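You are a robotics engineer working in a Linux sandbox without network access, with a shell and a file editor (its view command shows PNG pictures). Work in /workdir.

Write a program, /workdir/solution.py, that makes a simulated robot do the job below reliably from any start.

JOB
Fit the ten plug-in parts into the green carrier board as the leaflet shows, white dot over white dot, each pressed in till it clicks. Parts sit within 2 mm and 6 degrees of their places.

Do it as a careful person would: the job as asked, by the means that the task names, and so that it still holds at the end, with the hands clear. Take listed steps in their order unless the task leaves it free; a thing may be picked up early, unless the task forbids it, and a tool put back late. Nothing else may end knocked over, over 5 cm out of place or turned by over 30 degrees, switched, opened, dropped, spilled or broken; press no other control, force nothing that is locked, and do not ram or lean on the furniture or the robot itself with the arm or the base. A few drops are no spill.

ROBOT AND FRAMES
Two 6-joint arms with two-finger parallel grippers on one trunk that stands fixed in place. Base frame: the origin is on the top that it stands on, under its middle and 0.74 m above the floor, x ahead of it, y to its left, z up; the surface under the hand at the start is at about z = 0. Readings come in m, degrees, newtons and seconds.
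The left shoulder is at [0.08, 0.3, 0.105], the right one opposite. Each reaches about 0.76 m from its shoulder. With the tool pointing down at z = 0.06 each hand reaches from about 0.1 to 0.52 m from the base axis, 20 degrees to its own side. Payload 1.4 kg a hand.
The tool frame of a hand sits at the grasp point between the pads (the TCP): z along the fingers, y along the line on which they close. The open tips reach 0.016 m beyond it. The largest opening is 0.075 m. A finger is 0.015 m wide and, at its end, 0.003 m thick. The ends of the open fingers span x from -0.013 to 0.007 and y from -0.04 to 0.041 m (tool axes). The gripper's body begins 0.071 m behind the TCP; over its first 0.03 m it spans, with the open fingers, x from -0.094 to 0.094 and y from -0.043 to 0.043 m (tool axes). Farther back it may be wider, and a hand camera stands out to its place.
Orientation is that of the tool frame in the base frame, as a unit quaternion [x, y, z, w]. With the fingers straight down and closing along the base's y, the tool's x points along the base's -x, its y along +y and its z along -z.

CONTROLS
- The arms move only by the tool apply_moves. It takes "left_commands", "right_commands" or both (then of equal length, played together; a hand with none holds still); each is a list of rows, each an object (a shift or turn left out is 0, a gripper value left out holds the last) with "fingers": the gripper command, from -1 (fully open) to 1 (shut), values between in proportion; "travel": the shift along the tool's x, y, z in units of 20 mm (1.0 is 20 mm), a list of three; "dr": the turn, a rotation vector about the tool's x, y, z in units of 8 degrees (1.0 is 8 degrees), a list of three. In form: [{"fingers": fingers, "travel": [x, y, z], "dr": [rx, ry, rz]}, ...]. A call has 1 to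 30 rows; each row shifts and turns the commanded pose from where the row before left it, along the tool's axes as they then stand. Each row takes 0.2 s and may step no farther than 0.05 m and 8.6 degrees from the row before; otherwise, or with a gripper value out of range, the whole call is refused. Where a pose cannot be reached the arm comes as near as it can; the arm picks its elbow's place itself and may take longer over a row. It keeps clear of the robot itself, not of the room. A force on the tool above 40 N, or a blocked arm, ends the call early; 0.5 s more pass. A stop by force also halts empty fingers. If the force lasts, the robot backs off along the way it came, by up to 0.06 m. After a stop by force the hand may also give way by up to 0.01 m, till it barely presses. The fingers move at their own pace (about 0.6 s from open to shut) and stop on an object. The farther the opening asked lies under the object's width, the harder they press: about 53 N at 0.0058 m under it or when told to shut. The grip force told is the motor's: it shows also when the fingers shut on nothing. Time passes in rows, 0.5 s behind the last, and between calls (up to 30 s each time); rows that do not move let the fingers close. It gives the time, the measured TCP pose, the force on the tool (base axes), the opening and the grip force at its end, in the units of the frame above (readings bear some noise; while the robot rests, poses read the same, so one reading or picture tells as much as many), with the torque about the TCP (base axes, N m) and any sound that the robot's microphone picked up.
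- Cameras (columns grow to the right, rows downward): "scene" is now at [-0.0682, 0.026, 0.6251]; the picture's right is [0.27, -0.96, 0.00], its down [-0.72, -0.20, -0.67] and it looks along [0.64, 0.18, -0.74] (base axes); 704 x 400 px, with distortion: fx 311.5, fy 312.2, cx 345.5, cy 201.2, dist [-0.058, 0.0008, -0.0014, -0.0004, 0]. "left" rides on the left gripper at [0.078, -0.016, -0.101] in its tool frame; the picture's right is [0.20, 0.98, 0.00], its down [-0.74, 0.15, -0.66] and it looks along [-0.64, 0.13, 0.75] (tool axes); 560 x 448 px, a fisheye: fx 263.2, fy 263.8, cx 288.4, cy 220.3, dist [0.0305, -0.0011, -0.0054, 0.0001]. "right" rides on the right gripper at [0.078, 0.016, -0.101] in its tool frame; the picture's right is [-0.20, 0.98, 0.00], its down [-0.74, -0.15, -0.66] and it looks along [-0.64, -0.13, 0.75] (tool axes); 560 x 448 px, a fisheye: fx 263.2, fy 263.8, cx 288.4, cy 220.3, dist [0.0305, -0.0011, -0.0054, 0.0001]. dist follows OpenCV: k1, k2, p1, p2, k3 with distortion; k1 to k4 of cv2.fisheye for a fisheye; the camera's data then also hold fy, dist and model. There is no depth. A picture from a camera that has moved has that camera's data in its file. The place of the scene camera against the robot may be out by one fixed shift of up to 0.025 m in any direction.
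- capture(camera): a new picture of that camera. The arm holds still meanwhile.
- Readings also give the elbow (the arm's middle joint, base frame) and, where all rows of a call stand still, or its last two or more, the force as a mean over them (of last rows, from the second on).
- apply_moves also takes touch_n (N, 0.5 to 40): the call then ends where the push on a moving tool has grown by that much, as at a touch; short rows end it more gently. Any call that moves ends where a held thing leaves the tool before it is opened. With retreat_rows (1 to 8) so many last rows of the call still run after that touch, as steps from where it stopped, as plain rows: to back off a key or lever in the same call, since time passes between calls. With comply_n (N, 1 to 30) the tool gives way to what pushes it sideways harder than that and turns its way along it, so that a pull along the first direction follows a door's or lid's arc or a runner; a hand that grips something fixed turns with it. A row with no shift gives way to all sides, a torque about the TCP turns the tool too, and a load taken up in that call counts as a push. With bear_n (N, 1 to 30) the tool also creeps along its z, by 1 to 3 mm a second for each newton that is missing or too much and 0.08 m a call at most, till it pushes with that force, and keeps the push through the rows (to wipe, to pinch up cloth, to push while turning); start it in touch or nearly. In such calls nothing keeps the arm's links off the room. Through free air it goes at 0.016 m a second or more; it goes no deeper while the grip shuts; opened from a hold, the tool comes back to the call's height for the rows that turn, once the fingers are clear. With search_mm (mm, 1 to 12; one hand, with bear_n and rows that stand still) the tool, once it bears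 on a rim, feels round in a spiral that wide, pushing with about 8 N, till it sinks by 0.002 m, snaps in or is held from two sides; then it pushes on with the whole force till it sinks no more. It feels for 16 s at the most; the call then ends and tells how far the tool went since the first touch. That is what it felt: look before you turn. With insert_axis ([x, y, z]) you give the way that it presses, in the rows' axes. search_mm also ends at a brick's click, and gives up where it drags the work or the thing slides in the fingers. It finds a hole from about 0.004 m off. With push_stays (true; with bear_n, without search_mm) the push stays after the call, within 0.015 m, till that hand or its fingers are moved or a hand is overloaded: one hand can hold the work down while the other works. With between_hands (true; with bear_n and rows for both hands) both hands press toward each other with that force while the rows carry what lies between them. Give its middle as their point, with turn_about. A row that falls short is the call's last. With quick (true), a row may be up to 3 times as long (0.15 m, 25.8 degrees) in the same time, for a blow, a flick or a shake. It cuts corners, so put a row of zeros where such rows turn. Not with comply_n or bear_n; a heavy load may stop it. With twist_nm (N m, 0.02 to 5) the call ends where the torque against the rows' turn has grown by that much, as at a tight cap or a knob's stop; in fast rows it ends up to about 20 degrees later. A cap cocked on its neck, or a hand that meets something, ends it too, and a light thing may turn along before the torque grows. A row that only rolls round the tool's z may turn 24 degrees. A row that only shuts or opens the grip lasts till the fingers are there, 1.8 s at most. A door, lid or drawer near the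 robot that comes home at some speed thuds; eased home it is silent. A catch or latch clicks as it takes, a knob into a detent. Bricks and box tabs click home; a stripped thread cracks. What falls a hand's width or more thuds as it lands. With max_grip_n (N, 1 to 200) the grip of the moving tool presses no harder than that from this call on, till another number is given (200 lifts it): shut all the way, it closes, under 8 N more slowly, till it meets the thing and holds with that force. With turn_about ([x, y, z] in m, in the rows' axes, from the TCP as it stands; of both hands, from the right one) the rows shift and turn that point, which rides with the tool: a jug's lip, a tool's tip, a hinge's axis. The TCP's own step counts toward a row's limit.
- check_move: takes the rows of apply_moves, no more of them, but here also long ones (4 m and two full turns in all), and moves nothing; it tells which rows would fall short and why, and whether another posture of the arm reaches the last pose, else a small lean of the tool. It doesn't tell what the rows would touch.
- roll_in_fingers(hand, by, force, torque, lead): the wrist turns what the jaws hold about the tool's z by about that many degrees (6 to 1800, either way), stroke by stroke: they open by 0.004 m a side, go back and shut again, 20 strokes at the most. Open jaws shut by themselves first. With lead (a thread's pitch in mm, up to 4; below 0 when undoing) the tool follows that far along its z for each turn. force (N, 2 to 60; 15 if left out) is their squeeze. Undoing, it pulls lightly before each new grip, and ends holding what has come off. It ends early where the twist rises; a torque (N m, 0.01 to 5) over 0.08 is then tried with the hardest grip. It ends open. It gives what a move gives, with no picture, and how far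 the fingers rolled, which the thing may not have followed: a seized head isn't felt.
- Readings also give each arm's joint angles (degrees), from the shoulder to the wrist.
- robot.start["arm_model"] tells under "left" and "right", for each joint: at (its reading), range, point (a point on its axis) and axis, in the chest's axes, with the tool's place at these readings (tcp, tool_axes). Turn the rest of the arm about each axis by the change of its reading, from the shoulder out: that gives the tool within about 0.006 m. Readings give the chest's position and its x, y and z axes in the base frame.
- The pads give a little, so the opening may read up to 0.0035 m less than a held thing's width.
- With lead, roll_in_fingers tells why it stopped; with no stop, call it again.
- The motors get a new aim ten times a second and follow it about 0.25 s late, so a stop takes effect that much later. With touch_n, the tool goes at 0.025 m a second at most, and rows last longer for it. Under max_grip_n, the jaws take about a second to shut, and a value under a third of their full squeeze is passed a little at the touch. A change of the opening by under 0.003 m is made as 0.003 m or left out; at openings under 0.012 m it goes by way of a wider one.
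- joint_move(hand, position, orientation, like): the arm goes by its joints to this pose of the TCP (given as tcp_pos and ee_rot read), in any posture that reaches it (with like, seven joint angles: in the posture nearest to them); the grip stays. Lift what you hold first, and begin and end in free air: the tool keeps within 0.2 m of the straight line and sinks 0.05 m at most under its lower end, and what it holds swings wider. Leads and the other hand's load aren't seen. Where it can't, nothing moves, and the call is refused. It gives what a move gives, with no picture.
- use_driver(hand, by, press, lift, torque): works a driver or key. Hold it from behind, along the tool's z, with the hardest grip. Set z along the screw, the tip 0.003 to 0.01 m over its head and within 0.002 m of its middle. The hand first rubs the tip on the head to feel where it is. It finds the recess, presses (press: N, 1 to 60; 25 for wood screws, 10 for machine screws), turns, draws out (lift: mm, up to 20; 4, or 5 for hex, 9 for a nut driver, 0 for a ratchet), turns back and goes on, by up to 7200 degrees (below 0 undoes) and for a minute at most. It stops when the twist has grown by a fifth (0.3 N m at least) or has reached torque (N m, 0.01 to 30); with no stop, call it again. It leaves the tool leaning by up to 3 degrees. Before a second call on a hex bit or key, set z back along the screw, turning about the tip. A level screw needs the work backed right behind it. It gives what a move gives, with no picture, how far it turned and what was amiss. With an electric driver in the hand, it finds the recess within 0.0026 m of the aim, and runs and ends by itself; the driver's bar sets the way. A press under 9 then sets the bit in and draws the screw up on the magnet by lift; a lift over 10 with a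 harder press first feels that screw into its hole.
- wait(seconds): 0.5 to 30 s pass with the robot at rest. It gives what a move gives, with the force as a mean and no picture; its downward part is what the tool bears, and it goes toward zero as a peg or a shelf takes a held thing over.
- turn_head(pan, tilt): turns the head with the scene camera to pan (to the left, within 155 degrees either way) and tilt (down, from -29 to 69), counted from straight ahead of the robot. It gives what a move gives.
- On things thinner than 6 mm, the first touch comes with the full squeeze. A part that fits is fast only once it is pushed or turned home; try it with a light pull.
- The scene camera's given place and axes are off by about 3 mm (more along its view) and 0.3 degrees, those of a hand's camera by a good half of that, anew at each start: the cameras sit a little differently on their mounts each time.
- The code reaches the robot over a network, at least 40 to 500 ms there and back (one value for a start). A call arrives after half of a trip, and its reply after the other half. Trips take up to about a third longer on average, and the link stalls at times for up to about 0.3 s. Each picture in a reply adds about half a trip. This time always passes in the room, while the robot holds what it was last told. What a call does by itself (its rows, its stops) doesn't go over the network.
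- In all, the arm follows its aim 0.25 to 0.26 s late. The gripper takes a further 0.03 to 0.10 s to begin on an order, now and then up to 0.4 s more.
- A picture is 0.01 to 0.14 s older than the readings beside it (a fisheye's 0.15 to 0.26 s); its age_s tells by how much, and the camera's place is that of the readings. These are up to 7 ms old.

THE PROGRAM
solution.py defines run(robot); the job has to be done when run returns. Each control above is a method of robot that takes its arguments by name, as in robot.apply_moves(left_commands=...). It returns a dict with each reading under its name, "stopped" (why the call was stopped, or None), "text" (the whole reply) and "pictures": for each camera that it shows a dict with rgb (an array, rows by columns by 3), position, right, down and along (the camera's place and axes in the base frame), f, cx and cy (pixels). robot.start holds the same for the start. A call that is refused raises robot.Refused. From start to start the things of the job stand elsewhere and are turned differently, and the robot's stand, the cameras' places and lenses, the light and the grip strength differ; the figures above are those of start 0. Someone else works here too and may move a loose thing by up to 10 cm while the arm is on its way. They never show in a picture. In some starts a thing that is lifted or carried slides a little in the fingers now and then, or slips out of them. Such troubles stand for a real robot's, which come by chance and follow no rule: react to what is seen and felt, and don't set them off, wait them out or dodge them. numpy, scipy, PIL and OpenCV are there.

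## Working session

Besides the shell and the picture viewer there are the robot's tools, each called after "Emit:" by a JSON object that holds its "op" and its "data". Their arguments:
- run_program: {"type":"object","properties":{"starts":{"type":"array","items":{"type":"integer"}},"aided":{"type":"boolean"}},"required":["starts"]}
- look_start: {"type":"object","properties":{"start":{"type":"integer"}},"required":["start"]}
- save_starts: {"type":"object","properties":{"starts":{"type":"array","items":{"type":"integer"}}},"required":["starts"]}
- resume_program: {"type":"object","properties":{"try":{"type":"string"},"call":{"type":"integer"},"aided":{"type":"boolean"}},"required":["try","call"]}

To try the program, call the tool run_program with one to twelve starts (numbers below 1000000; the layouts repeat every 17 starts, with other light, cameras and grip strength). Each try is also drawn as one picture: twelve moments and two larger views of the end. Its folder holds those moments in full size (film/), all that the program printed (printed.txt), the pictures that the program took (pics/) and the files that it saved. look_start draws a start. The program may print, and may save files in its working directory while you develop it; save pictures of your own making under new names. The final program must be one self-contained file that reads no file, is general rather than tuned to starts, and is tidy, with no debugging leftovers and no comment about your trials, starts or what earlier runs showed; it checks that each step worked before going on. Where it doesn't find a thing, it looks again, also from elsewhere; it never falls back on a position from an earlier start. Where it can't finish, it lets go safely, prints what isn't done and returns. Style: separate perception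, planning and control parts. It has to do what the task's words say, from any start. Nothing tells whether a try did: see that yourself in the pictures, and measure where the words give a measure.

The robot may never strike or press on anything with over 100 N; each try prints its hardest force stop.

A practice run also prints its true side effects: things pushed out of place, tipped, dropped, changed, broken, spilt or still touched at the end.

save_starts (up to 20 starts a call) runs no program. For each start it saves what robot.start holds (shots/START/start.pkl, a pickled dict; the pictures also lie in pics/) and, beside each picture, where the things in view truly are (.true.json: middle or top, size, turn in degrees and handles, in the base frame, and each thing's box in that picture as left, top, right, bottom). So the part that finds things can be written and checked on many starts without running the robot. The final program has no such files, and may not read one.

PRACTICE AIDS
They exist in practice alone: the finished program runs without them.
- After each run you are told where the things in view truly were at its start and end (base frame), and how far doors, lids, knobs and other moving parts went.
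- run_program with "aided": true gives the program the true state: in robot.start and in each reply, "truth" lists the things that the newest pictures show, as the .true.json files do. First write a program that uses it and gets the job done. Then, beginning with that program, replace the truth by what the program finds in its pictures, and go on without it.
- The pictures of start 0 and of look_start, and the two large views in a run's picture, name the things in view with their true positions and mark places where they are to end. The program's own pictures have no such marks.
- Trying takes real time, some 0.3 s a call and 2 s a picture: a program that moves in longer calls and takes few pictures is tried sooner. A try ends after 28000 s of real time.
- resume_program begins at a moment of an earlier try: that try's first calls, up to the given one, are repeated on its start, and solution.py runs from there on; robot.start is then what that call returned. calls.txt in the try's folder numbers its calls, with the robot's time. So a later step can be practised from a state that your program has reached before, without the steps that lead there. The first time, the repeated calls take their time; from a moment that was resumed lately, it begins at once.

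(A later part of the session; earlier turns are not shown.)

```bash
cd /workdir; cat src/g_job.py
```

```text
# =============================================================================
# CONTROL: looking round
# =============================================================================

PARK = rad(-80), 0.22, 0.15       # swing, reach and height of an idle hand
HEAD_TILT = 56
BENCH_HALF_WIDTH = 0.53           # parts are sought this far to either side of the board
CLOSE_LOOK = 0.9 * MM             # the size of a pixel from which a part can be placed exactly


class Workplace:
    """Keeps the world's model up with what the cameras show, and takes the hands through that world."""

    def __init__(self, robot):
        self.robot, self.hands = robot, {name: Hand(robot, name) for name in SIDES}
        self.scene_shift, self.world, self.calibration = np.zeros(3), None, None

    # ---- moving about

    def other(self, hand):
        return next(other for other in self.hands.values() if other is not hand)

    def room(self, hand, but=None, free_place=None):
        """What a hand must keep clear of while the other one is parked."""
        other = self.other(hand).arm
        return Room(hand.arm, self.world.blocks(but, free_place), arm_rods(other, other.posture(*PARK)))

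    def way(self, hand, joints, opening=None, grip=None):
        """A clear path to some joint angles."""
        if not hand.aim_known:
            hand.sync()
        load = carry(grip.held, grip.part.model.outline) if grip else np.zeros((0, 3))
        path = route(self.room(hand, grip and grip.part), hand.joints, joints, max(hand.opening, opening or 0), load)
        if path is None:
            raise Setback("there is no clear way")
        return path

    def travel(self, hand, joints, opening=None):
        hand.follow(self.way(hand, joints, opening), opening)

    def park(self, hand):
        if not hand.parked:
            self.travel(hand, hand.arm.posture(*PARK))
            hand.parked = True

    def use(self, name):
        """A hand that is ready to work, with the other one out of its way."""
        hand = self.hands[name]
        self.park(self.other(hand))
        if not hand.calibrated:
            self.calibrate(hand)
        return hand

    # ---- getting to know the place

    def scene_view(self, data, joints):
        picture = Picture(data)
        view = View(picture, shift(*self.scene_shift) @ picture.given, picture.valid)
        arms = [rod for hand, q in zip(self.hands.values(), joints) for rod in arm_rods(hand.arm, q)]
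        return View(picture, view.camera, ~outline_mask(view, rods=arms))

    def hand_view(self, hand):
        view = hand.view()
        rods = arm_rods(hand.arm, hand.joints)[:1] + arm_rods(self.other(hand).arm, self.other(hand).joints)
        return View(view.picture, view.camera, view.usable & ~outline_mask(view, rods=rods), view.props)

    def scene_shot(self, pan):
        self.robot.turn_head(pan=pan, tilt=HEAD_TILT)
        return self.robot.capture(camera="scene")["pictures"]["scene"], [hand.joints for hand in self.hands.values()]

    def set_up(self):
        """Draws the hands back, finds the board and the leaflet, calibrates an arm and looks for the parts."""
        shots = [(self.robot.start["pictures"]["scene"], [hand.joints for hand in self.hands.values()])]
        for hand in self.hands.values():
            hand.sync()
            back = hand.arm.posture(hand.joints[0], *PARK[1:], hand.joints[5])
            hand.follow([*span(hand.joints, back, rad(5))[1:], *span(back, hand.arm.posture(*PARK), rad(6))[1:]])
            hand.parked = True
        board, leaflet = NO_FIT, None
        for pan in (0, 35, -35):
            shots.insert(0, self.scene_shot(pan))
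            views = [self.scene_view(*shot) for shot in shots]
            board, leaflet = max(board, find_board(views[0]), key=agreement_of), find_leaflet(views)
            if board.pose is not None and leaflet is not None:
                break
        else:
            raise Setback("the board or the leaflet isn't to be seen")
        seen_at = place_of(board.pose)
        self.world = World(spin(Z, heading(board.pose), (*seen_at[:2], BOARD_HEIGHT)), leaflet)
        self.calibration = Calibration(dict(zip((hand.arm for hand in self.hands.values()), shots[-1][1])), self.world.board)
        self.use(min(self.hands, key=lambda name: norm(self.hands[name].arm.foot - seen_at)))
        self.scene_shift = place_of(self.world.board) - seen_at
        views = [self.scene_view(*shot) for shot in shots]
        corrected = find_leaflet(views)
        self.world.leaflet = leaflet if corrected is None else corrected
        note("set up", self.world.board, self.scene_shift, self.world.leaflet)  # DEBUG
        for view in reversed(views):
            self.observe(view)

    def calibrate(self, hand):
        """Looks at the board from several sides, to learn the arm's errors and the camera's place on the hand."""
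        arm, mounts = hand.arm, []
        joints, costs = viewpoints(self.room(hand), place_of(self.world.board), 0.21, 0.04)
        joints = joints[costs < costs.min(initial=np.inf) + 0.7]
        chosen = list(joints[spread_out(joints * (2, 2, 2, 1.5, 1.5, 1), 6)])
        while chosen:
            try:
                self.travel(hand, chosen.pop(int(norm(chosen - hand.joints, axis=1).argmin())), 0.05)
            except Setback:
                continue
            view = hand.view()
            doubt = 0.045 if len(self.calibration.sightings[arm]) < 2 else 0.015
            board = fit_board(view, self.world.board, doubt, riders=self.world.riders())
            if board.pose is not None:
                note("calibrate", board.agreement, twist_between(self.world.board, board.pose))  # DEBUG
                self.calibration.add(arm, hand.joints, inv(view.camera) @ board.pose)
                self.world.board = self.calibration.board
                mounts.append(fit_fingers(view, [(board_model(), board.pose)]))
                note("   mount", mounts[-1].agreement, place_of(mounts[-1].pose))  # DEBUG
        if len(mounts) < 2:
            hand.blind = self.other(hand).calibrated
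            raise Setback(f"the {hand.name} hand's camera doesn't see the board")
        mounts = [place_of(mount.pose) for mount in mounts if mount.agreement > 0.75]
        if mounts:
            arm.mount = frame(arm.mount[:3, :3], np.median(mounts, 0))
        self.calibration.solve()
        self.world.board, hand.calibrated = self.calibration.board, True
        note("calibrated", hand.name, deg(arm.joint_errors), place_of(arm.mount))  # DEBUG

    # ---- keeping track of the loose parts

    def observe(self, view, focus=None):
        """Brings the list of loose parts up to date with a view. The part in focus is placed exactly, or struck off."""
        world = self.world
        hidden = outline_mask(view, world.fixed_blocks() + ROBOT_BLOCKS, ROBOT_RODS)
        for model, pose in view.props:
            hidden |= Drawing(view.picture, [(model, inv(view.camera) @ pose)], (0, 0, *view.picture.size), 1).cover(0) > 0
        hidden, seen = grow(hidden, 2), []
        for blob in find_blobs(view, hidden):
            near = [part for part in world.loose + world.lost if part not in seen and norm((part.middle - blob.middle)[:2]) < 0.025]
            part = min(near, key=lambda part: (part in world.lost, norm(part.middle - blob.middle)), default=Part())
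            if abs(blob.middle[Y] - world.board[Y, 3]) > BENCH_HALF_WIDTH or (part in world.lost and not blob.whole):
                continue
            sharper = blob.whole and (part.certainty == GLIMPSED or (focus is None and blob.pixel_size < 0.5 * part.pixel_size))
            if part is focus or part not in world.loose:
                if not self.identify(blob, part, part is focus):
                    continue
            elif sharper:
                self.identify(blob, part, False)
            seen.append(part)
        if focus is not None and focus not in seen:
            world.lose(focus)
        world.lost = [part for part in world.lost if part not in seen]
        world.loose = seen + [part for part in world.loose if part not in seen and not view.shows_bare(part.middle, hidden)]
        listed(self, view)  # DEBUG

    def identify(self, blob, part, exactly):
        """Tells whether a patch is one of the parts that are still wanted, and if so notes it."""
        kinds = {PLACES[place].kind for place in range(len(PLACES)) if place not in self.world.seated}
        tries = [(kinds, False)] + [(kinds, True)] * bool(blob.pixel_size < CLOSE_LOOK and (exactly or blob.whole))
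        best = Sighting(None, None, 0.0)
        expected = [blob.recall(part.kind, part.pose)] if exactly and part.pixel_size < CLOSE_LOOK else []
        for some, tumbled in [([part.kind], False)] * exactly + tries:
            sightings = blob.recognise(some, tumbled)
            found = blob.pinpoint(sightings, self.world.fixtures(), expected) if exactly else sightings[0]
            best = max(best, found, key=lambda s: s.score)
            if best.score > 0.75:
                break
        identified(self, blob, best, exactly)  # DEBUG
        certainty = CERTAIN if exactly else SEEN if blob.whole else GLIMPSED
        enough = best.score > (0.25 if certainty == SEEN and part.certainty == GLIMPSED else 0.5)
        if enough:
            part.see(best.kind, best.pose, blob.pixel_size, certainty)
        return enough

    def inspect(self, point, distance, focus=None):
        """Looks at a point with whichever hand sees it best."""
        options = [(cost + norm(hand.arm.foot - point), name, joints) for name, hand in self.hands.items() if not hand.blind
                   for joints, cost in zip(*(best[:3] for best in viewpoints(self.room(hand), point, distance, 0.012)))]
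        for _, name, joints in sorted(options, key=lambda option: option[0]):
            with suppress(Setback):
                self.travel(self.use(name), joints, FULL_OPENING)
                return self.observe(self.hand_view(self.hands[name]), focus)
        if focus is not None:
            self.world.lose(focus)

    def survey(self, pan):
        for hand in self.hands.values():
            self.park(hand)
        self.observe(self.scene_view(*self.scene_shot(pan)))

    def searches(self, kind, near):
        """Ever wider looks for a part, one after another."""
        def closer_looks(kinds, certainty):
            for part in sorted(self.world.loose, key=lambda part: (part.kind != kind, part.certainty, norm(part.middle - near))):
                if part in self.world.loose and part.kind in kinds and part.certainty <= certainty:
                    yield partial(self.inspect, part.middle, 0.17, part)

        yield from closer_looks([kind], GLIMPSED)
        yield partial(self.survey, 0)
        yield from closer_looks([kind], GLIMPSED)
        yield partial(self.inspect, near, 0.2)
        yield from closer_looks(SYMMETRY, SEEN)
        spots = [np.array([x, y, 0.01]) for x in (0.12, 0.28, 0.44) for y in self.world.board[Y, 3] + np.linspace(-0.4, 0.4, 5)]
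        for look in [partial(self.survey, 40), partial(self.survey, -40),
                     *(partial(self.inspect, spot, 0.24) for spot in sorted(spots, key=lambda spot: norm(spot - near)))]:
            yield look
            yield from closer_looks(SYMMETRY, SEEN)

    def find(self, kind, near):
        """A loose part of a kind, or None. If none is known, it is sought from the head and with the hands."""
        def known():
            parts = [part for part in self.world.loose if part.kind == kind and part.certainty > GLIMPSED]
            return min(parts, key=lambda part: (part.setbacks // 3, norm(part.middle - near)), default=None)

        for look in self.searches(kind, near):
            if known():
                break
            with suppress(Setback):
                look()
        return known()


# =============================================================================
# CONTROL: the job
# =============================================================================

ORDER = [0, 1, 2, 3, 4, 5, 6, 9, 7, 8]    # the leaflet leaves the order of the last three free
MOST_GRASPS = 12                          # for one place
RIM = 0.0059                              # a plug that rests on its socket stands this much too high
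HOVER = 0.003                             # over the rim, while the plug is lined up
MOST_LANDINGS = 7                         # for one grasp
FEEL_N, PRESS_N = 12, (20, 30)


class Job(Workplace):
    def run(self):
        with suppress(Setback):
            self.set_up()
            for place in ORDER * 2:
                if place not in self.world.seated:
                    self.fill(place)
        for hand in self.hands.values():
            with suppress(Setback):
                self.park(hand)
        missing = [place for place in ORDER if self.world is None or place not in self.world.seated]
        print("Not fitted: " + ", ".join(PLACES[place].kind for place in missing) if missing else "All ten parts are fitted.")

    def fill(self, place):
        """Gets a part into one place of the board, by as many grasps as it takes."""
        near = place_of(self.world.seat(place))
        for _ in range(MOST_GRASPS):
            part = self.find(PLACES[place].kind, near)
            if part is None:
                return
            note("=====", place, part.kind, part.middle)  # DEBUG
            try:
                step = self.hover_over(part, place)
                self.handle(self.hands[step.hand], part, place, step)
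            except Setback as setback:
                note("SETBACK", setback)  # DEBUG
                part.setbacks += 1
            if place in self.world.seated:
                return
            near = part.middle

    def hover_over(self, part, place):
        """Brings a hand over a part, looks at it closely and gives the step to take with it."""
        step, looks, kind = None, 0, part.kind
        while looks < 5:
            if part not in self.world.loose or part.kind != kind:
                raise Setback("the part isn't where it was seen")
            rooms = {name: self.room(hand, part, place) for name, hand in self.hands.items() if not hand.blind}
            step = Journey(self.world, part, place, rooms).next_step(step)
            planned(self, part, step)  # DEBUG
            if step is None:
                if looks:
                    break
                self.inspect(part.middle, 0.17, part)
                looks += 1
                continue
            hand = self.use(step.hand)
            hover = lookout(hand.arm, step.grasp)
            distance, angle = gap_between(hand.pose, hand.arm.true_pose(hover))
            there = looks and distance < 0.015 and angle < rad(20)
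            opening = min(step.hold.width + 0.022, FULL_OPENING)
            try:
                path = [] if there else self.way(hand, hover, opening)
                if not hand.can_follow([*path, *hand.line(raised(step.grasp, APPROACH / 2), step.grasp)]):
                    raise Setback("the arm can't get down to the part")
                if there:
                    return step
                hand.follow(path, opening)
            except Setback as setback:
                note("   bad hold", setback)  # DEBUG
                part.bad_grasps.add((step.hand, step.number, step.variant))
                continue
            self.observe(self.hand_view(hand), part)
            looks += 1
            if part not in self.world.loose:
                part.awkward_holds.add((step.hand, step.number))
        raise Setback("there is no way to take the part")

    def handle(self, hand, part, place, step):
        """Picks a part up and plugs it in or sets it down. Whatever happens, the hand ends empty and clear."""
        origin, grip = part.pose, None
        try:
            grip = self.pick_up(hand, part, place, step)
            if step.final:
                self.plug_in(grip, place, step.target)
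            else:
                self.set_down(grip, step.target)
        except Setback as setback:
            note("   trouble:", setback)  # DEBUG
            with suppress(Setback):
                if grip and grip.holds:
                    self.withdraw(grip)
                    self.set_down(grip, origin)
            part.awkward_holds.add((step.hand, step.number))
            raise
        finally:
            self.let_go(hand)

    def let_go(self, hand):
        if not hand.aim_known:
            hand.sync()
        hand.set_opening(hand.opening + FINGER_ROOM + 0.003)
        hand.rise(APPROACH + 0.008)
        hand.view()  # DEBUG

    def withdraw(self, grip):
        grip.hand.sync()
        grip.hand.rise(max(BOARD_HEIGHT + APPROACH - grip.pose[Z, 3], 0.005))

    def pick_up(self, hand, part, place, step):
        """Takes a part from the table, and gives its pose in the tool's frame."""
        hold, room = step.hold, self.room(hand, part, place)
        joints = hand.arm.joints_for(step.grasp)[None]
        openings = np.minimum(hold.width + FINGER_ROOM + np.array([0.008, 0.004, 0]), FULL_OPENING)
        opening = max(openings, key=lambda width: min(room.clearance(joints, width).things[0], 0.004))
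        hand.glide(raised(step.grasp, APPROACH - 0.003), opening)
        for height in (0, 0.0025):    # fingers that are too low close on a module's wider PCB
            if hand.settle(raised(step.grasp, height), 0.0015, 3) > 0.004:
                raise Setback("the fingers don't get down to the part")
            hand.close()
            if hand.opening < hold.width + 0.002:
                break
            note("   wide", hand.opening * 1000)  # DEBUG
            hand.set_opening(opening)
        if not hold.width - 0.004 < hand.opening < hold.width + 0.002:
            note("   width", hand.opening * 1000)  # DEBUG
            raise Setback("the fingers haven't closed on the part as planned")
        off = twist_between(np.eye(4), inv(hand.pose) @ raised(part.pose, height) @ hold.tool)
        grasped(self, hand, part, step, off)  # DEBUG
        return Grip(hand, part, nudge(np.eye(4), off * (1, 0, 1, 0, 1, 0)) @ inv(hold.tool))

    def bring(self, grip, target):
        """Carries a part to above a pose."""
        hand = grip.hand
        if grip.pose[Z, 3] < APPROACH:
            hand.rise(APPROACH)
            grip.check(hand.view(), self.world.fixtures())
        joints = hand.arm.joints_for(raised(eased(grip.tool_for(target)), APPROACH))
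        if limit_margin(joints) < rad(-3):
            raise Setback("the part can't be brought there as it is held")
        hand.follow(self.way(hand, within_limits(joints, rad(0.5)), grip=grip))

    def set_down(self, grip, target):
        hand, part = grip.hand, grip.part
        self.bring(grip, target)
        with suppress(Setback):
            grip.check(hand.view(), self.world.fixtures())
        tool = eased(grip.tool_for(target))
        lowest = carry(tool @ grip.held, part.model.outline)[:, Z].min()
        hand.glide(raised(tool, 0.006 - lowest))
        hand.glide(raised(tool, -0.003 - lowest))
        part.see(part.kind, target)
        part.bad_grasps.clear()

    def look_at_socket(self, grip, seat):
        """The seat as the hand's camera shows it. The held part's pose is brought up to date, too."""
        view, carried = grip.hand.view(), [(grip.part.model, grip.pose)]
        board = fit_board(view, self.world.board, 0, carried, self.world.riders())
        if board.pose is None:
            board = fit_board(view, self.world.board, 0.015, carried, self.world.riders())
        if board.pose is None:
            raise Setback("the board isn't seen")
        correction = board.pose @ inv(self.world.board)
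        grip.check(view, [(model, correction @ pose) for model, pose in self.world.fixtures()])
        at_socket(self, grip, board, correction @ seat)  # DEBUG
        return correction @ seat

    def plug_in(self, grip, place, seat):
        """Lowers the plug onto its socket till it sinks in, and presses it home."""
        hand, search = grip.hand, SocketSearch()
        self.bring(grip, seat)
        hand.clicked = False
        for _ in range(MOST_LANDINGS):
            self.land(grip, seat, search.aim)
            rim = inv(hand.pose) @ self.look_at_socket(grip, seat) @ shift(0, 0, RIM)
            offset = place_of(inv(rim) @ grip.held)
            for force in PRESS_N:
                if not hand.clicked and (offset[Z] < -0.0015 or norm(offset[:2]) < 0.0007):
                    with suppress(Setback):
                        hand.bear(force, 8)
            hand.sync()
            if hand.clicked:
                self.look_at_socket(grip, seat)  # DEBUG
                self.world.loose.remove(grip.part)
                self.world.seated.add(place)
                return
            search.missed(grip.rests_on(rim)[:2], offset[:2] - search.aim)
            note("   miss", grip.rests_on(rim), "drift", np.r_[search.drifts[-1], 0])  # DEBUG
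        raise Setback("the part doesn't go in")

    def land(self, grip, seat, offset):
        """Lines the plug up over a spot of its socket, and sets it down there with a light push."""
        hand = grip.hand
        hand.glide(raised(grip.tool_for(seat), RIM + 0.012))
        hand.sync()
        seen_seat = self.look_at_socket(grip, seat)
        goal, plug = grip.tool_for(seen_seat @ shift(*offset, RIM)), place_of(grip.held)
        hand.glide(raised(goal, HOVER + 0.001))
        hand.poise(goal, plug, HOVER)
        hand.lower(goal, plug, RIM + 0.004)
        landed(self, hand, seen_seat, grip.held, offset)  # DEBUG
        hand.bear(FEEL_N, 5)


def run(robot):
    Job(robot).run()
```

```bash
cd /workdir; cat src/f_control.py src/e_room.py
```

```text
# =============================================================================
# CONTROL: moving one arm
# =============================================================================

JOINT_LAG = rad([0.25, 0.7, 0.4, 0.6, 0.55, 0.45])   # how far friction keeps a moving joint behind its aim
JOINT_SAG = rad([0.03, 0, 0.2, 0, 0, 0])
SWING, SHOULDER, ELBOW, ROLL = 0, 1, 2, 5
ROW_SHIFT, ROW_TURN = 0.02, rad(8)                   # the units of a row
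LONGEST_CALL = 30


class Setback(Exception):
    """A step hasn't worked out. The job goes on from what is seen afterwards."""


def rows_through(poses):
    twists = twist_between(np.array(poses[:-1]), np.array(poses[1:]))
    return [{"travel": (twist[:3] / ROW_SHIFT).tolist(), "dr": (twist[3:] / ROW_TURN).tolist()} for twist in twists]


def steps_between(a, b, pace):
    distance, angle = gap_between(a, b)
    count = max(1, int(np.ceil(max(distance / pace, angle / rad(7.5)))))
    return [blend(a, b, i / count) for i in range(1, count + 1)]


class Hand:
    """Moves one arm. It keeps track of the commanded pose, since rows are steps from there."""

    def __init__(self, robot, name):
        self.robot, self.name, self.arm = robot, name, Arm(name)
        self.clicked = self.calibrated = self.blind = self.parked = False
        self.take(robot.start)
        self.aim, self.aim_known = self.arm.read_pose(self.joints), False

    def listen(self, reply):
        """Notes whether a plug has clicked home or has popped out again."""
        for sound in re.findall("snap|click|pop", " ".join(re.findall("heard:.*", reply["text"]))):
            self.clicked = sound != "pop"
        return reply

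    def take(self, reply):
        """Takes in a reply's readings; the TCP's place refines the rounded joint angles."""
        self.reply, self.opening = self.listen(reply), reply[f"{self.name}_width"]
        q = np.delete(rad(reply[f"{self.name}_joint angles"]), 2)
        place = place_of(self.arm.read_pose(q))
        slopes = (place_of(self.arm.read_pose(q + 1e-5 * np.eye(6))) - place).T / 1e-5
        self.joints = q + slopes.T @ np.linalg.solve(slopes @ slopes.T + 0.02 * np.eye(3), reply[f"{self.name}_tcp_pos"] - place)

    @property
    def pose(self):
        return self.arm.true_pose(self.joints)

    def view(self):
        data = self.listen(self.robot.capture(camera=self.name))["pictures"][self.name]
        view = hand_view(data, self.arm, self.joints, self.opening)
        keep(self, view)  # DEBUG
        return view

    def call(self, rows, **options):
        """Plays rows; it is a setback if they don't all run."""
        try:
            self.take(self.robot.apply_moves(**{f"{self.name}_commands": rows}, **options))
        except self.robot.Refused as refusal:
            self.aim_known = False
            raise Setback(refusal) from None
        self.parked = False
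        trouble = self.reply["stopped"] or ("out of reach" in self.reply["text"] and "a pose is out of reach")
        if trouble or "bear_n" in options:
            self.aim, self.aim_known = self.arm.read_pose(self.joints), False
        said(self, rows, options)  # DEBUG
        if trouble:
            raise Setback(trouble)

    def sync(self):
        """Sets the commanded pose to where the tool is. That ends a push, and the straying that many rows bring."""
        self.aim = self.arm.read_pose(within_limits(self.joints - JOINT_SAG, rad(0.5)))
        with suppress(self.robot.Refused):
            self.take(self.robot.joint_move(hand=self.name, position=place_of(self.aim).tolist(),
                                            orientation=Rotation.from_matrix(self.aim[:3, :3]).as_quat().tolist()))
            self.aim_known = True
        if not self.aim_known: note("   SYNC REFUSED")  # DEBUG
        said(self, [], {"sync": 1} if self.reply[self.name + "_gripper_force"] > 5 else {})  # DEBUG

    def _aims(self, path):
        """Commanded poses for a path of joint angles, each joint leading by what friction will take off."""
        aims, last = [self.aim], self.joints
        for q in path:
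            moving = np.abs(q - last) > rad(0.12)
            lead = np.where(moving, np.sign(q - last), 0) * JOINT_LAG
            aims += steps_between(aims[-1], self.arm.read_pose(within_limits(q + lead - JOINT_SAG, rad(0.1))), 0.035)
            last = np.where(moving, q, last)
        return aims + aims[-1:]

    def _play(self, aims, opening=None):
        for first in range(0, len(aims) - 1, LONGEST_CALL):
            rows = rows_through(aims[first:first + LONGEST_CALL + 1])
            if opening is not None:
                rows[0]["fingers"] = 1 - 2 * opening / FULL_OPENING
            self.aim = aims[first + len(rows)]
            self.call(rows)

    def follow(self, path, opening=None):
        self._play(self._aims(path), opening)
        went(self, path)  # DEBUG

    def can_follow(self, path):
        """Asks the robot whether it would get all the way."""
        aims = self._aims(path)
        early = np.linspace(0, max(len(aims) - LONGEST_CALL // 2, 0), LONGEST_CALL // 2).round().astype(int)
        rows = rows_through([aims[i] for i in np.union1d(early, range(early[-1], len(aims)))])
        text = self.robot.check_move(**{f"{self.name}_commands": rows})["text"]
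        if "fall short" in text: note("   check:", text[:300])  # DEBUG
        return "fall short" not in text

    def line(self, start, goal):
        path = self.arm.joints_for(np.array(steps_between(start, goal, 0.012)))
        if np.isnan(path).any():
            raise Setback("a pose is out of reach")
        return path

    def glide(self, goal, opening=None):
        """Takes the tool straight to a true pose."""
        self.follow(self.line(self.pose, goal), opening)

    def settle(self, goal, tolerance, tries=4):
        """Glides to a pose, and again while friction keeps the tool off it. Tells how far off it is."""
        for _ in range(tries):
            self.glide(goal)
            distance, angle = gap_between(goal, self.pose)
            if distance < tolerance and angle < 12 * tolerance:
                break
        return distance

    # ---- the last millimetres: each joint is moved by itself, while friction holds the others still

    def _turn_joints(self, turns):
        aim = self.arm.read_pose(self.joints - JOINT_SAG + turns)
        self._play([self.aim, *steps_between(self.aim, aim, 0.004)])

    def _turns_to(self, goal, point):
        """The joints' turns that take a point of the tool to its place at a goal, and how fast each moves it."""
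        now = carry(self.pose, point)
        rates = (carry(self.arm.true_pose(self.joints + 1e-5 * np.eye(6)), [point])[:, 0] - now).T / 1e-5
        turns, roll = np.zeros(6), self.arm.side * twist_between(self.pose, goal)[5]
        turns[ROLL] = roll * (abs(roll) > rad(0.5))
        turns[:3] = np.linalg.solve(rates[:, :3], carry(goal, point) - now - rates @ turns)
        return turns, rates

    def poise(self, goal, point, height):
        """Brings a point of the tool to where the shoulder alone will lower it by some height onto its goal."""
        urge, last = np.zeros(6), np.zeros(6)
        for _ in range(8):
            turns, rates = self._turns_to(goal, point)
            turns[SHOULDER] += height / rates[Z, SHOULDER]
            sideways = norm(rates - np.outer(rates[:, SHOULDER] / rates[Z, SHOULDER], rates[Z]), axis=0)
            wrong = np.abs(turns) * sideways > 0.0004
            wrong[SHOULDER], wrong[ROLL] = abs(turns[SHOULDER] * rates[Z, SHOULDER]) > 0.6 * height, turns[ROLL] != 0
            poised(self, turns * sideways, turns[SHOULDER] * rates[Z, SHOULDER], wrong)  # DEBUG
            if not wrong.any():
                return
            way = np.sign(turns) * wrong
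            urge, last = np.where(way == last, urge + 0.25, 0.55), way
            self._turn_joints(wrong * turns + way * urge * JOINT_LAG)

    def lower(self, goal, point, beyond):
        """Turns the shoulder alone, as if to take a point of the tool some way beyond its goal."""
        turns, rates = self._turns_to(goal, point)
        self._turn_joints(np.eye(6)[SHOULDER] * (turns - beyond / rates[Z, SHOULDER] + JOINT_LAG))

    # ---- simple acts

    def rise(self, height):
        """Takes the tool up, leaning it outward if need be."""
        top = self.pose[Z, 3]
        self.follow([lifted(self.arm, self.joints, z) for z in span(top, top + height, 0.012)[1:]])

    def set_opening(self, opening):
        self.call([{"fingers": 1 - 2 * min(opening / FULL_OPENING, 1)}])

    def close(self):
        """Shuts the fingers, and gives them more time if they don't press yet."""
        for _ in range(2):
            self.set_opening(0)
            if self.reply[f"{self.name}_gripper_force"] > 15:
                break

    def bear(self, force, rows):
        """Pushes straight down with a force."""
        self.call([{}] * rows, bear_n=force, insert_axis=(-self.pose[Z, :3]).tolist())


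class Grip:
    """A part in a hand, with its pose in the tool's frame."""

    def __init__(self, hand, part, held):
        self.hand, self.part, self.held, self.width, self.imprint = hand, part, held, hand.opening, None

    @property
    def pose(self):
        return self.hand.pose @ self.held

    @property
    def holds(self):
        return self.hand.opening > self.width - 0.005

    def tool_for(self, pose):
        return pose @ inv(self.held)

    def _slide(self, plane):
        """Moves the part along the camera's line of sight, till it meets a plane that is given in the tool's frame."""
        self.held = along_sight(self.held, place_of(self.hand.arm.mount), plane)

    def check(self, view, others):
        """Makes sure that the part is between the fingers, and finds it anew unless it plainly hasn't moved."""
        if self.holds and self.imprint and self.imprint.matches(view):
            in_hand(self, None)  # DEBUG
            return
        fit = fit_held(view, self.part.model, self.hand.pose, self.held, others) if self.holds else NO_FIT
        in_hand(self, fit)  # DEBUG
        if fit.pose is None:
            raise Setback("the part isn't seen between the fingers")
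        before, self.held = place_of(self.held), fit.pose
        if self.imprint:   # what slides does so along the fingers
            self._slide(spin(Y, np.pi / 2, before))
        self.imprint = Imprint(view, self.part.model, self.pose)

    def rests_on(self, plane):
        """Corrects the part's distance from the camera, as it stands on a plane that is given in the tool's frame."""
        self._slide(plane)
        return place_of(inv(plane) @ self.held)
# =============================================================================
# PLANNING: what stands where, and how far a hand stays from it
# =============================================================================

Block = namedtuple("Block", "pose half")     # an oriented box: its middle's frame and half its size
Clearance = namedtuple("Clearance", "things robot table")
FAR = 0.05                                   # clearances beyond this are all alike
LINK_RADIUS = 0.045


def block(pose, low, high):
    return Block(pose @ shift(*np.add(low, high) / 2), np.subtract(high, low) / 2)


ROBOT_RODS = [((0.06, y, 0), (0.06, y, 0.10), 0.048) for y in (-0.3, 0.3)] + [((-0.03, 0, 0), (-0.03, 0, 0.06), 0.076)]
MAST = ((-0.03, 0, 0.07), (-0.09, 0, 0.6), 0.04)
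ROBOT_BLOCKS = [block(shift(0.06, y + step, 0), (-0.037, -0.034, -0.1), (0.037, 0.034, 0.009))
                for y in (-0.3, 0.3) for step in (-0.07, 0.07)]


GLIMPSED, SEEN, CERTAIN = range(3)    # a part has been seen in part from afar, whole from afar, or closely


class Part:
    """A loose part, and what has gone wrong with it so far."""

    def __init__(self):
        self.kind = self.pose = self.model = None
        self.pixel_size, self.certainty, self.setbacks = np.inf, GLIMPSED, 0
        self.bad_grasps, self.awkward_holds = set(), set()    # those that can't be had, and those that have failed

    def see(self, kind, pose, pixel_size=np.inf, certainty=CERTAIN):
        if kind == "buzzer" and pose[Z, Z] > 0.99:
            pose = pose @ spin(Z, -heading(pose))
        if self.kind != kind or norm(carry(pose, self.model.middle) - self.middle) > 0.015:
            self.bad_grasps.clear()
        self.kind, self.pose, self.model = kind, pose, part_model(kind)
        self.pixel_size, self.certainty = pixel_size, certainty
        return self

    @property
    def middle(self):
        return carry(self.pose, self.model.middle)


class World:
    """All that is known of the work area."""

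    def __init__(self, board, leaflet):
        self.board, self.leaflet = board, leaflet
        self.loose, self.lost, self.seated = [], [], set()

    def lose(self, part):
        """Strikes a part off the list, since a close look hasn't shown it."""
        self.loose.remove(part)
        self.lost.append(part)

    def seat(self, place):
        return self.board @ seat_on_board(place)

    def riders(self):
        """The seated parts, with their poses on the board."""
        return [(part_model(PLACES[place].kind), seat_on_board(place)) for place in self.seated]

    def fixtures(self):
        return [(board_model(), self.board)] + [(model, self.board @ pose) for model, pose in self.riders()]

    def fixed_blocks(self):
        blocks = [block(self.board, solid.low, solid.high) for solid in board_model().solids[:2]]
        blocks += [block(pose, model.low, model.high) for model, pose in self.fixtures()[1:]]
        return blocks + [block(self.leaflet, (-0.004, -0.215, 0), (0.15, 0.215, 0.305))]

    def blocks(self, but=None, free_place=None):
        """Boxes round everything but one part and the socket that it goes to."""
        blocks = [block(part.pose, part.model.low, part.model.high) for part in self.loose
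                  if part is not but and part.certainty > GLIMPSED]
        for place in set(range(len(PLACES))) - self.seated - {free_place}:
            outline = part_model(PLACES[place].kind).high[:2] + SOCKET_WALL * MM
            blocks.append(block(self.seat(place), (*-outline, 0), (*outline, SOCKET_HEIGHT * MM)))
        return blocks + self.fixed_blocks()


@lru_cache(64)
def gripper_points(opening):
    """Points on the gripper, in the tool's frame (opening in mm)."""
    points = []
    for z in (16.3, 11, 5, -3, -12, -26, -40, -55):
        back, front, outer = (np.interp(-z, (-16.3, 12, 55), v) for v in ((-6.6, -33, -98), (6.6, 13, 22), (3, 8, 26)))
        for x, side, y in itertools.product(span(back, front, 8 if z > -10 else 22), (-1, 1), (0, outer)):
            points.append((x, side * (opening / 2 + (y if x > -50 else y / 2)), z))
    points += itertools.product(span(-95, 28, 35), span(-47, 47, 35), (-70, -100))
    return np.array(points) * MM


def hand_points(arm, opening):
    housing = np.array(list(itertools.product((-14, 0, 14), (-14, 14), (-24, 0)))) * MM
    return np.vstack([gripper_points(2 * round(opening / 2 / MM)), carry(arm.mount, housing),
                      span(place_of(arm.mount), (0, 0, -0.13), 0.025)])


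def arm_rods(arm, joints):
    shoulder, elbow, wrist, roll, tool = map(place_of, arm.true_links(joints))
    return [(shoulder, elbow, LINK_RADIUS), (elbow, wrist, 0.06), (wrist, roll, 0.06), (roll, (roll + 2 * tool) / 3, 0.09)]


def distance_to_blocks(points, blocks):
    """Each point's distance to the nearest block; below 0 inside one."""
    flat = points.reshape(-1, 3)
    (x, y, z), nearest = flat.T.copy(), np.full(len(flat), 1.0)
    for pose, half in blocks:
        middle, reach = place_of(pose), np.abs(pose[:3, :3]) @ half + FAR + LINK_RADIUS * (half[Z] > 0.1)
        near = np.flatnonzero((np.abs(x - middle[X]) < reach[X]) & (np.abs(y - middle[Y]) < reach[Y])
                              & (z < middle[Z] + reach[Z]))
        outside = np.abs((flat[near] - middle) @ pose[:3, :3]) - half
        nearest[near] = np.minimum(nearest[near], norm(np.maximum(outside, 0), axis=1) + np.minimum(outside.max(1), 0))
    return nearest.reshape(points.shape[:-1])


def distance_to_rod(points, a, b, radius):
    offset, length = points - a, np.subtract(b, a)
    along = np.clip((offset * length).sum(-1) / (length ** 2).sum(-1), 0, 1)
    return norm(offset - along[..., None] * length, axis=-1) - radius


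class Room:
    """What one arm has to keep clear of."""

    def __init__(self, arm, blocks, other_arm):
        self.arm, self.blocks, self.rods = arm, blocks, [*ROBOT_RODS, MAST, *other_arm]

    def clearance(self, joints, opening, load=np.zeros((0, 3))):
        """How far the arm stays from things, the robot's body and the table, at each of some joint angles."""
        shoulder, elbow, wrist, roll, tool = self.arm.true_links(joints)
        hand = carry(tool, np.vstack([load, hand_points(self.arm, opening)]))
        motors = np.concatenate([place_of(wrist)[:, None], carry(roll, [(0, 0, 0), (0, 0, 0.045)])], 1)
        points = np.concatenate([hand, motors], 1)
        radii = np.r_[np.zeros(hand.shape[1]), [LINK_RADIUS] * motors.shape[1]]
        rods = self.rods + [(place_of(shoulder)[:, None], place_of(elbow)[:, None], 0.04)]
        body = [distance_to_rod(points[:, ::-2], *rod) - radii[::-2] for rod in rods]
        body += [distance_to_blocks(hand, ROBOT_BLOCKS)]
        return Clearance(np.minimum((distance_to_blocks(points, self.blocks) - radii).min(1), FAR),
                         np.minimum(np.concatenate(body, 1).min(1), FAR), hand[..., Z].min(1))
```

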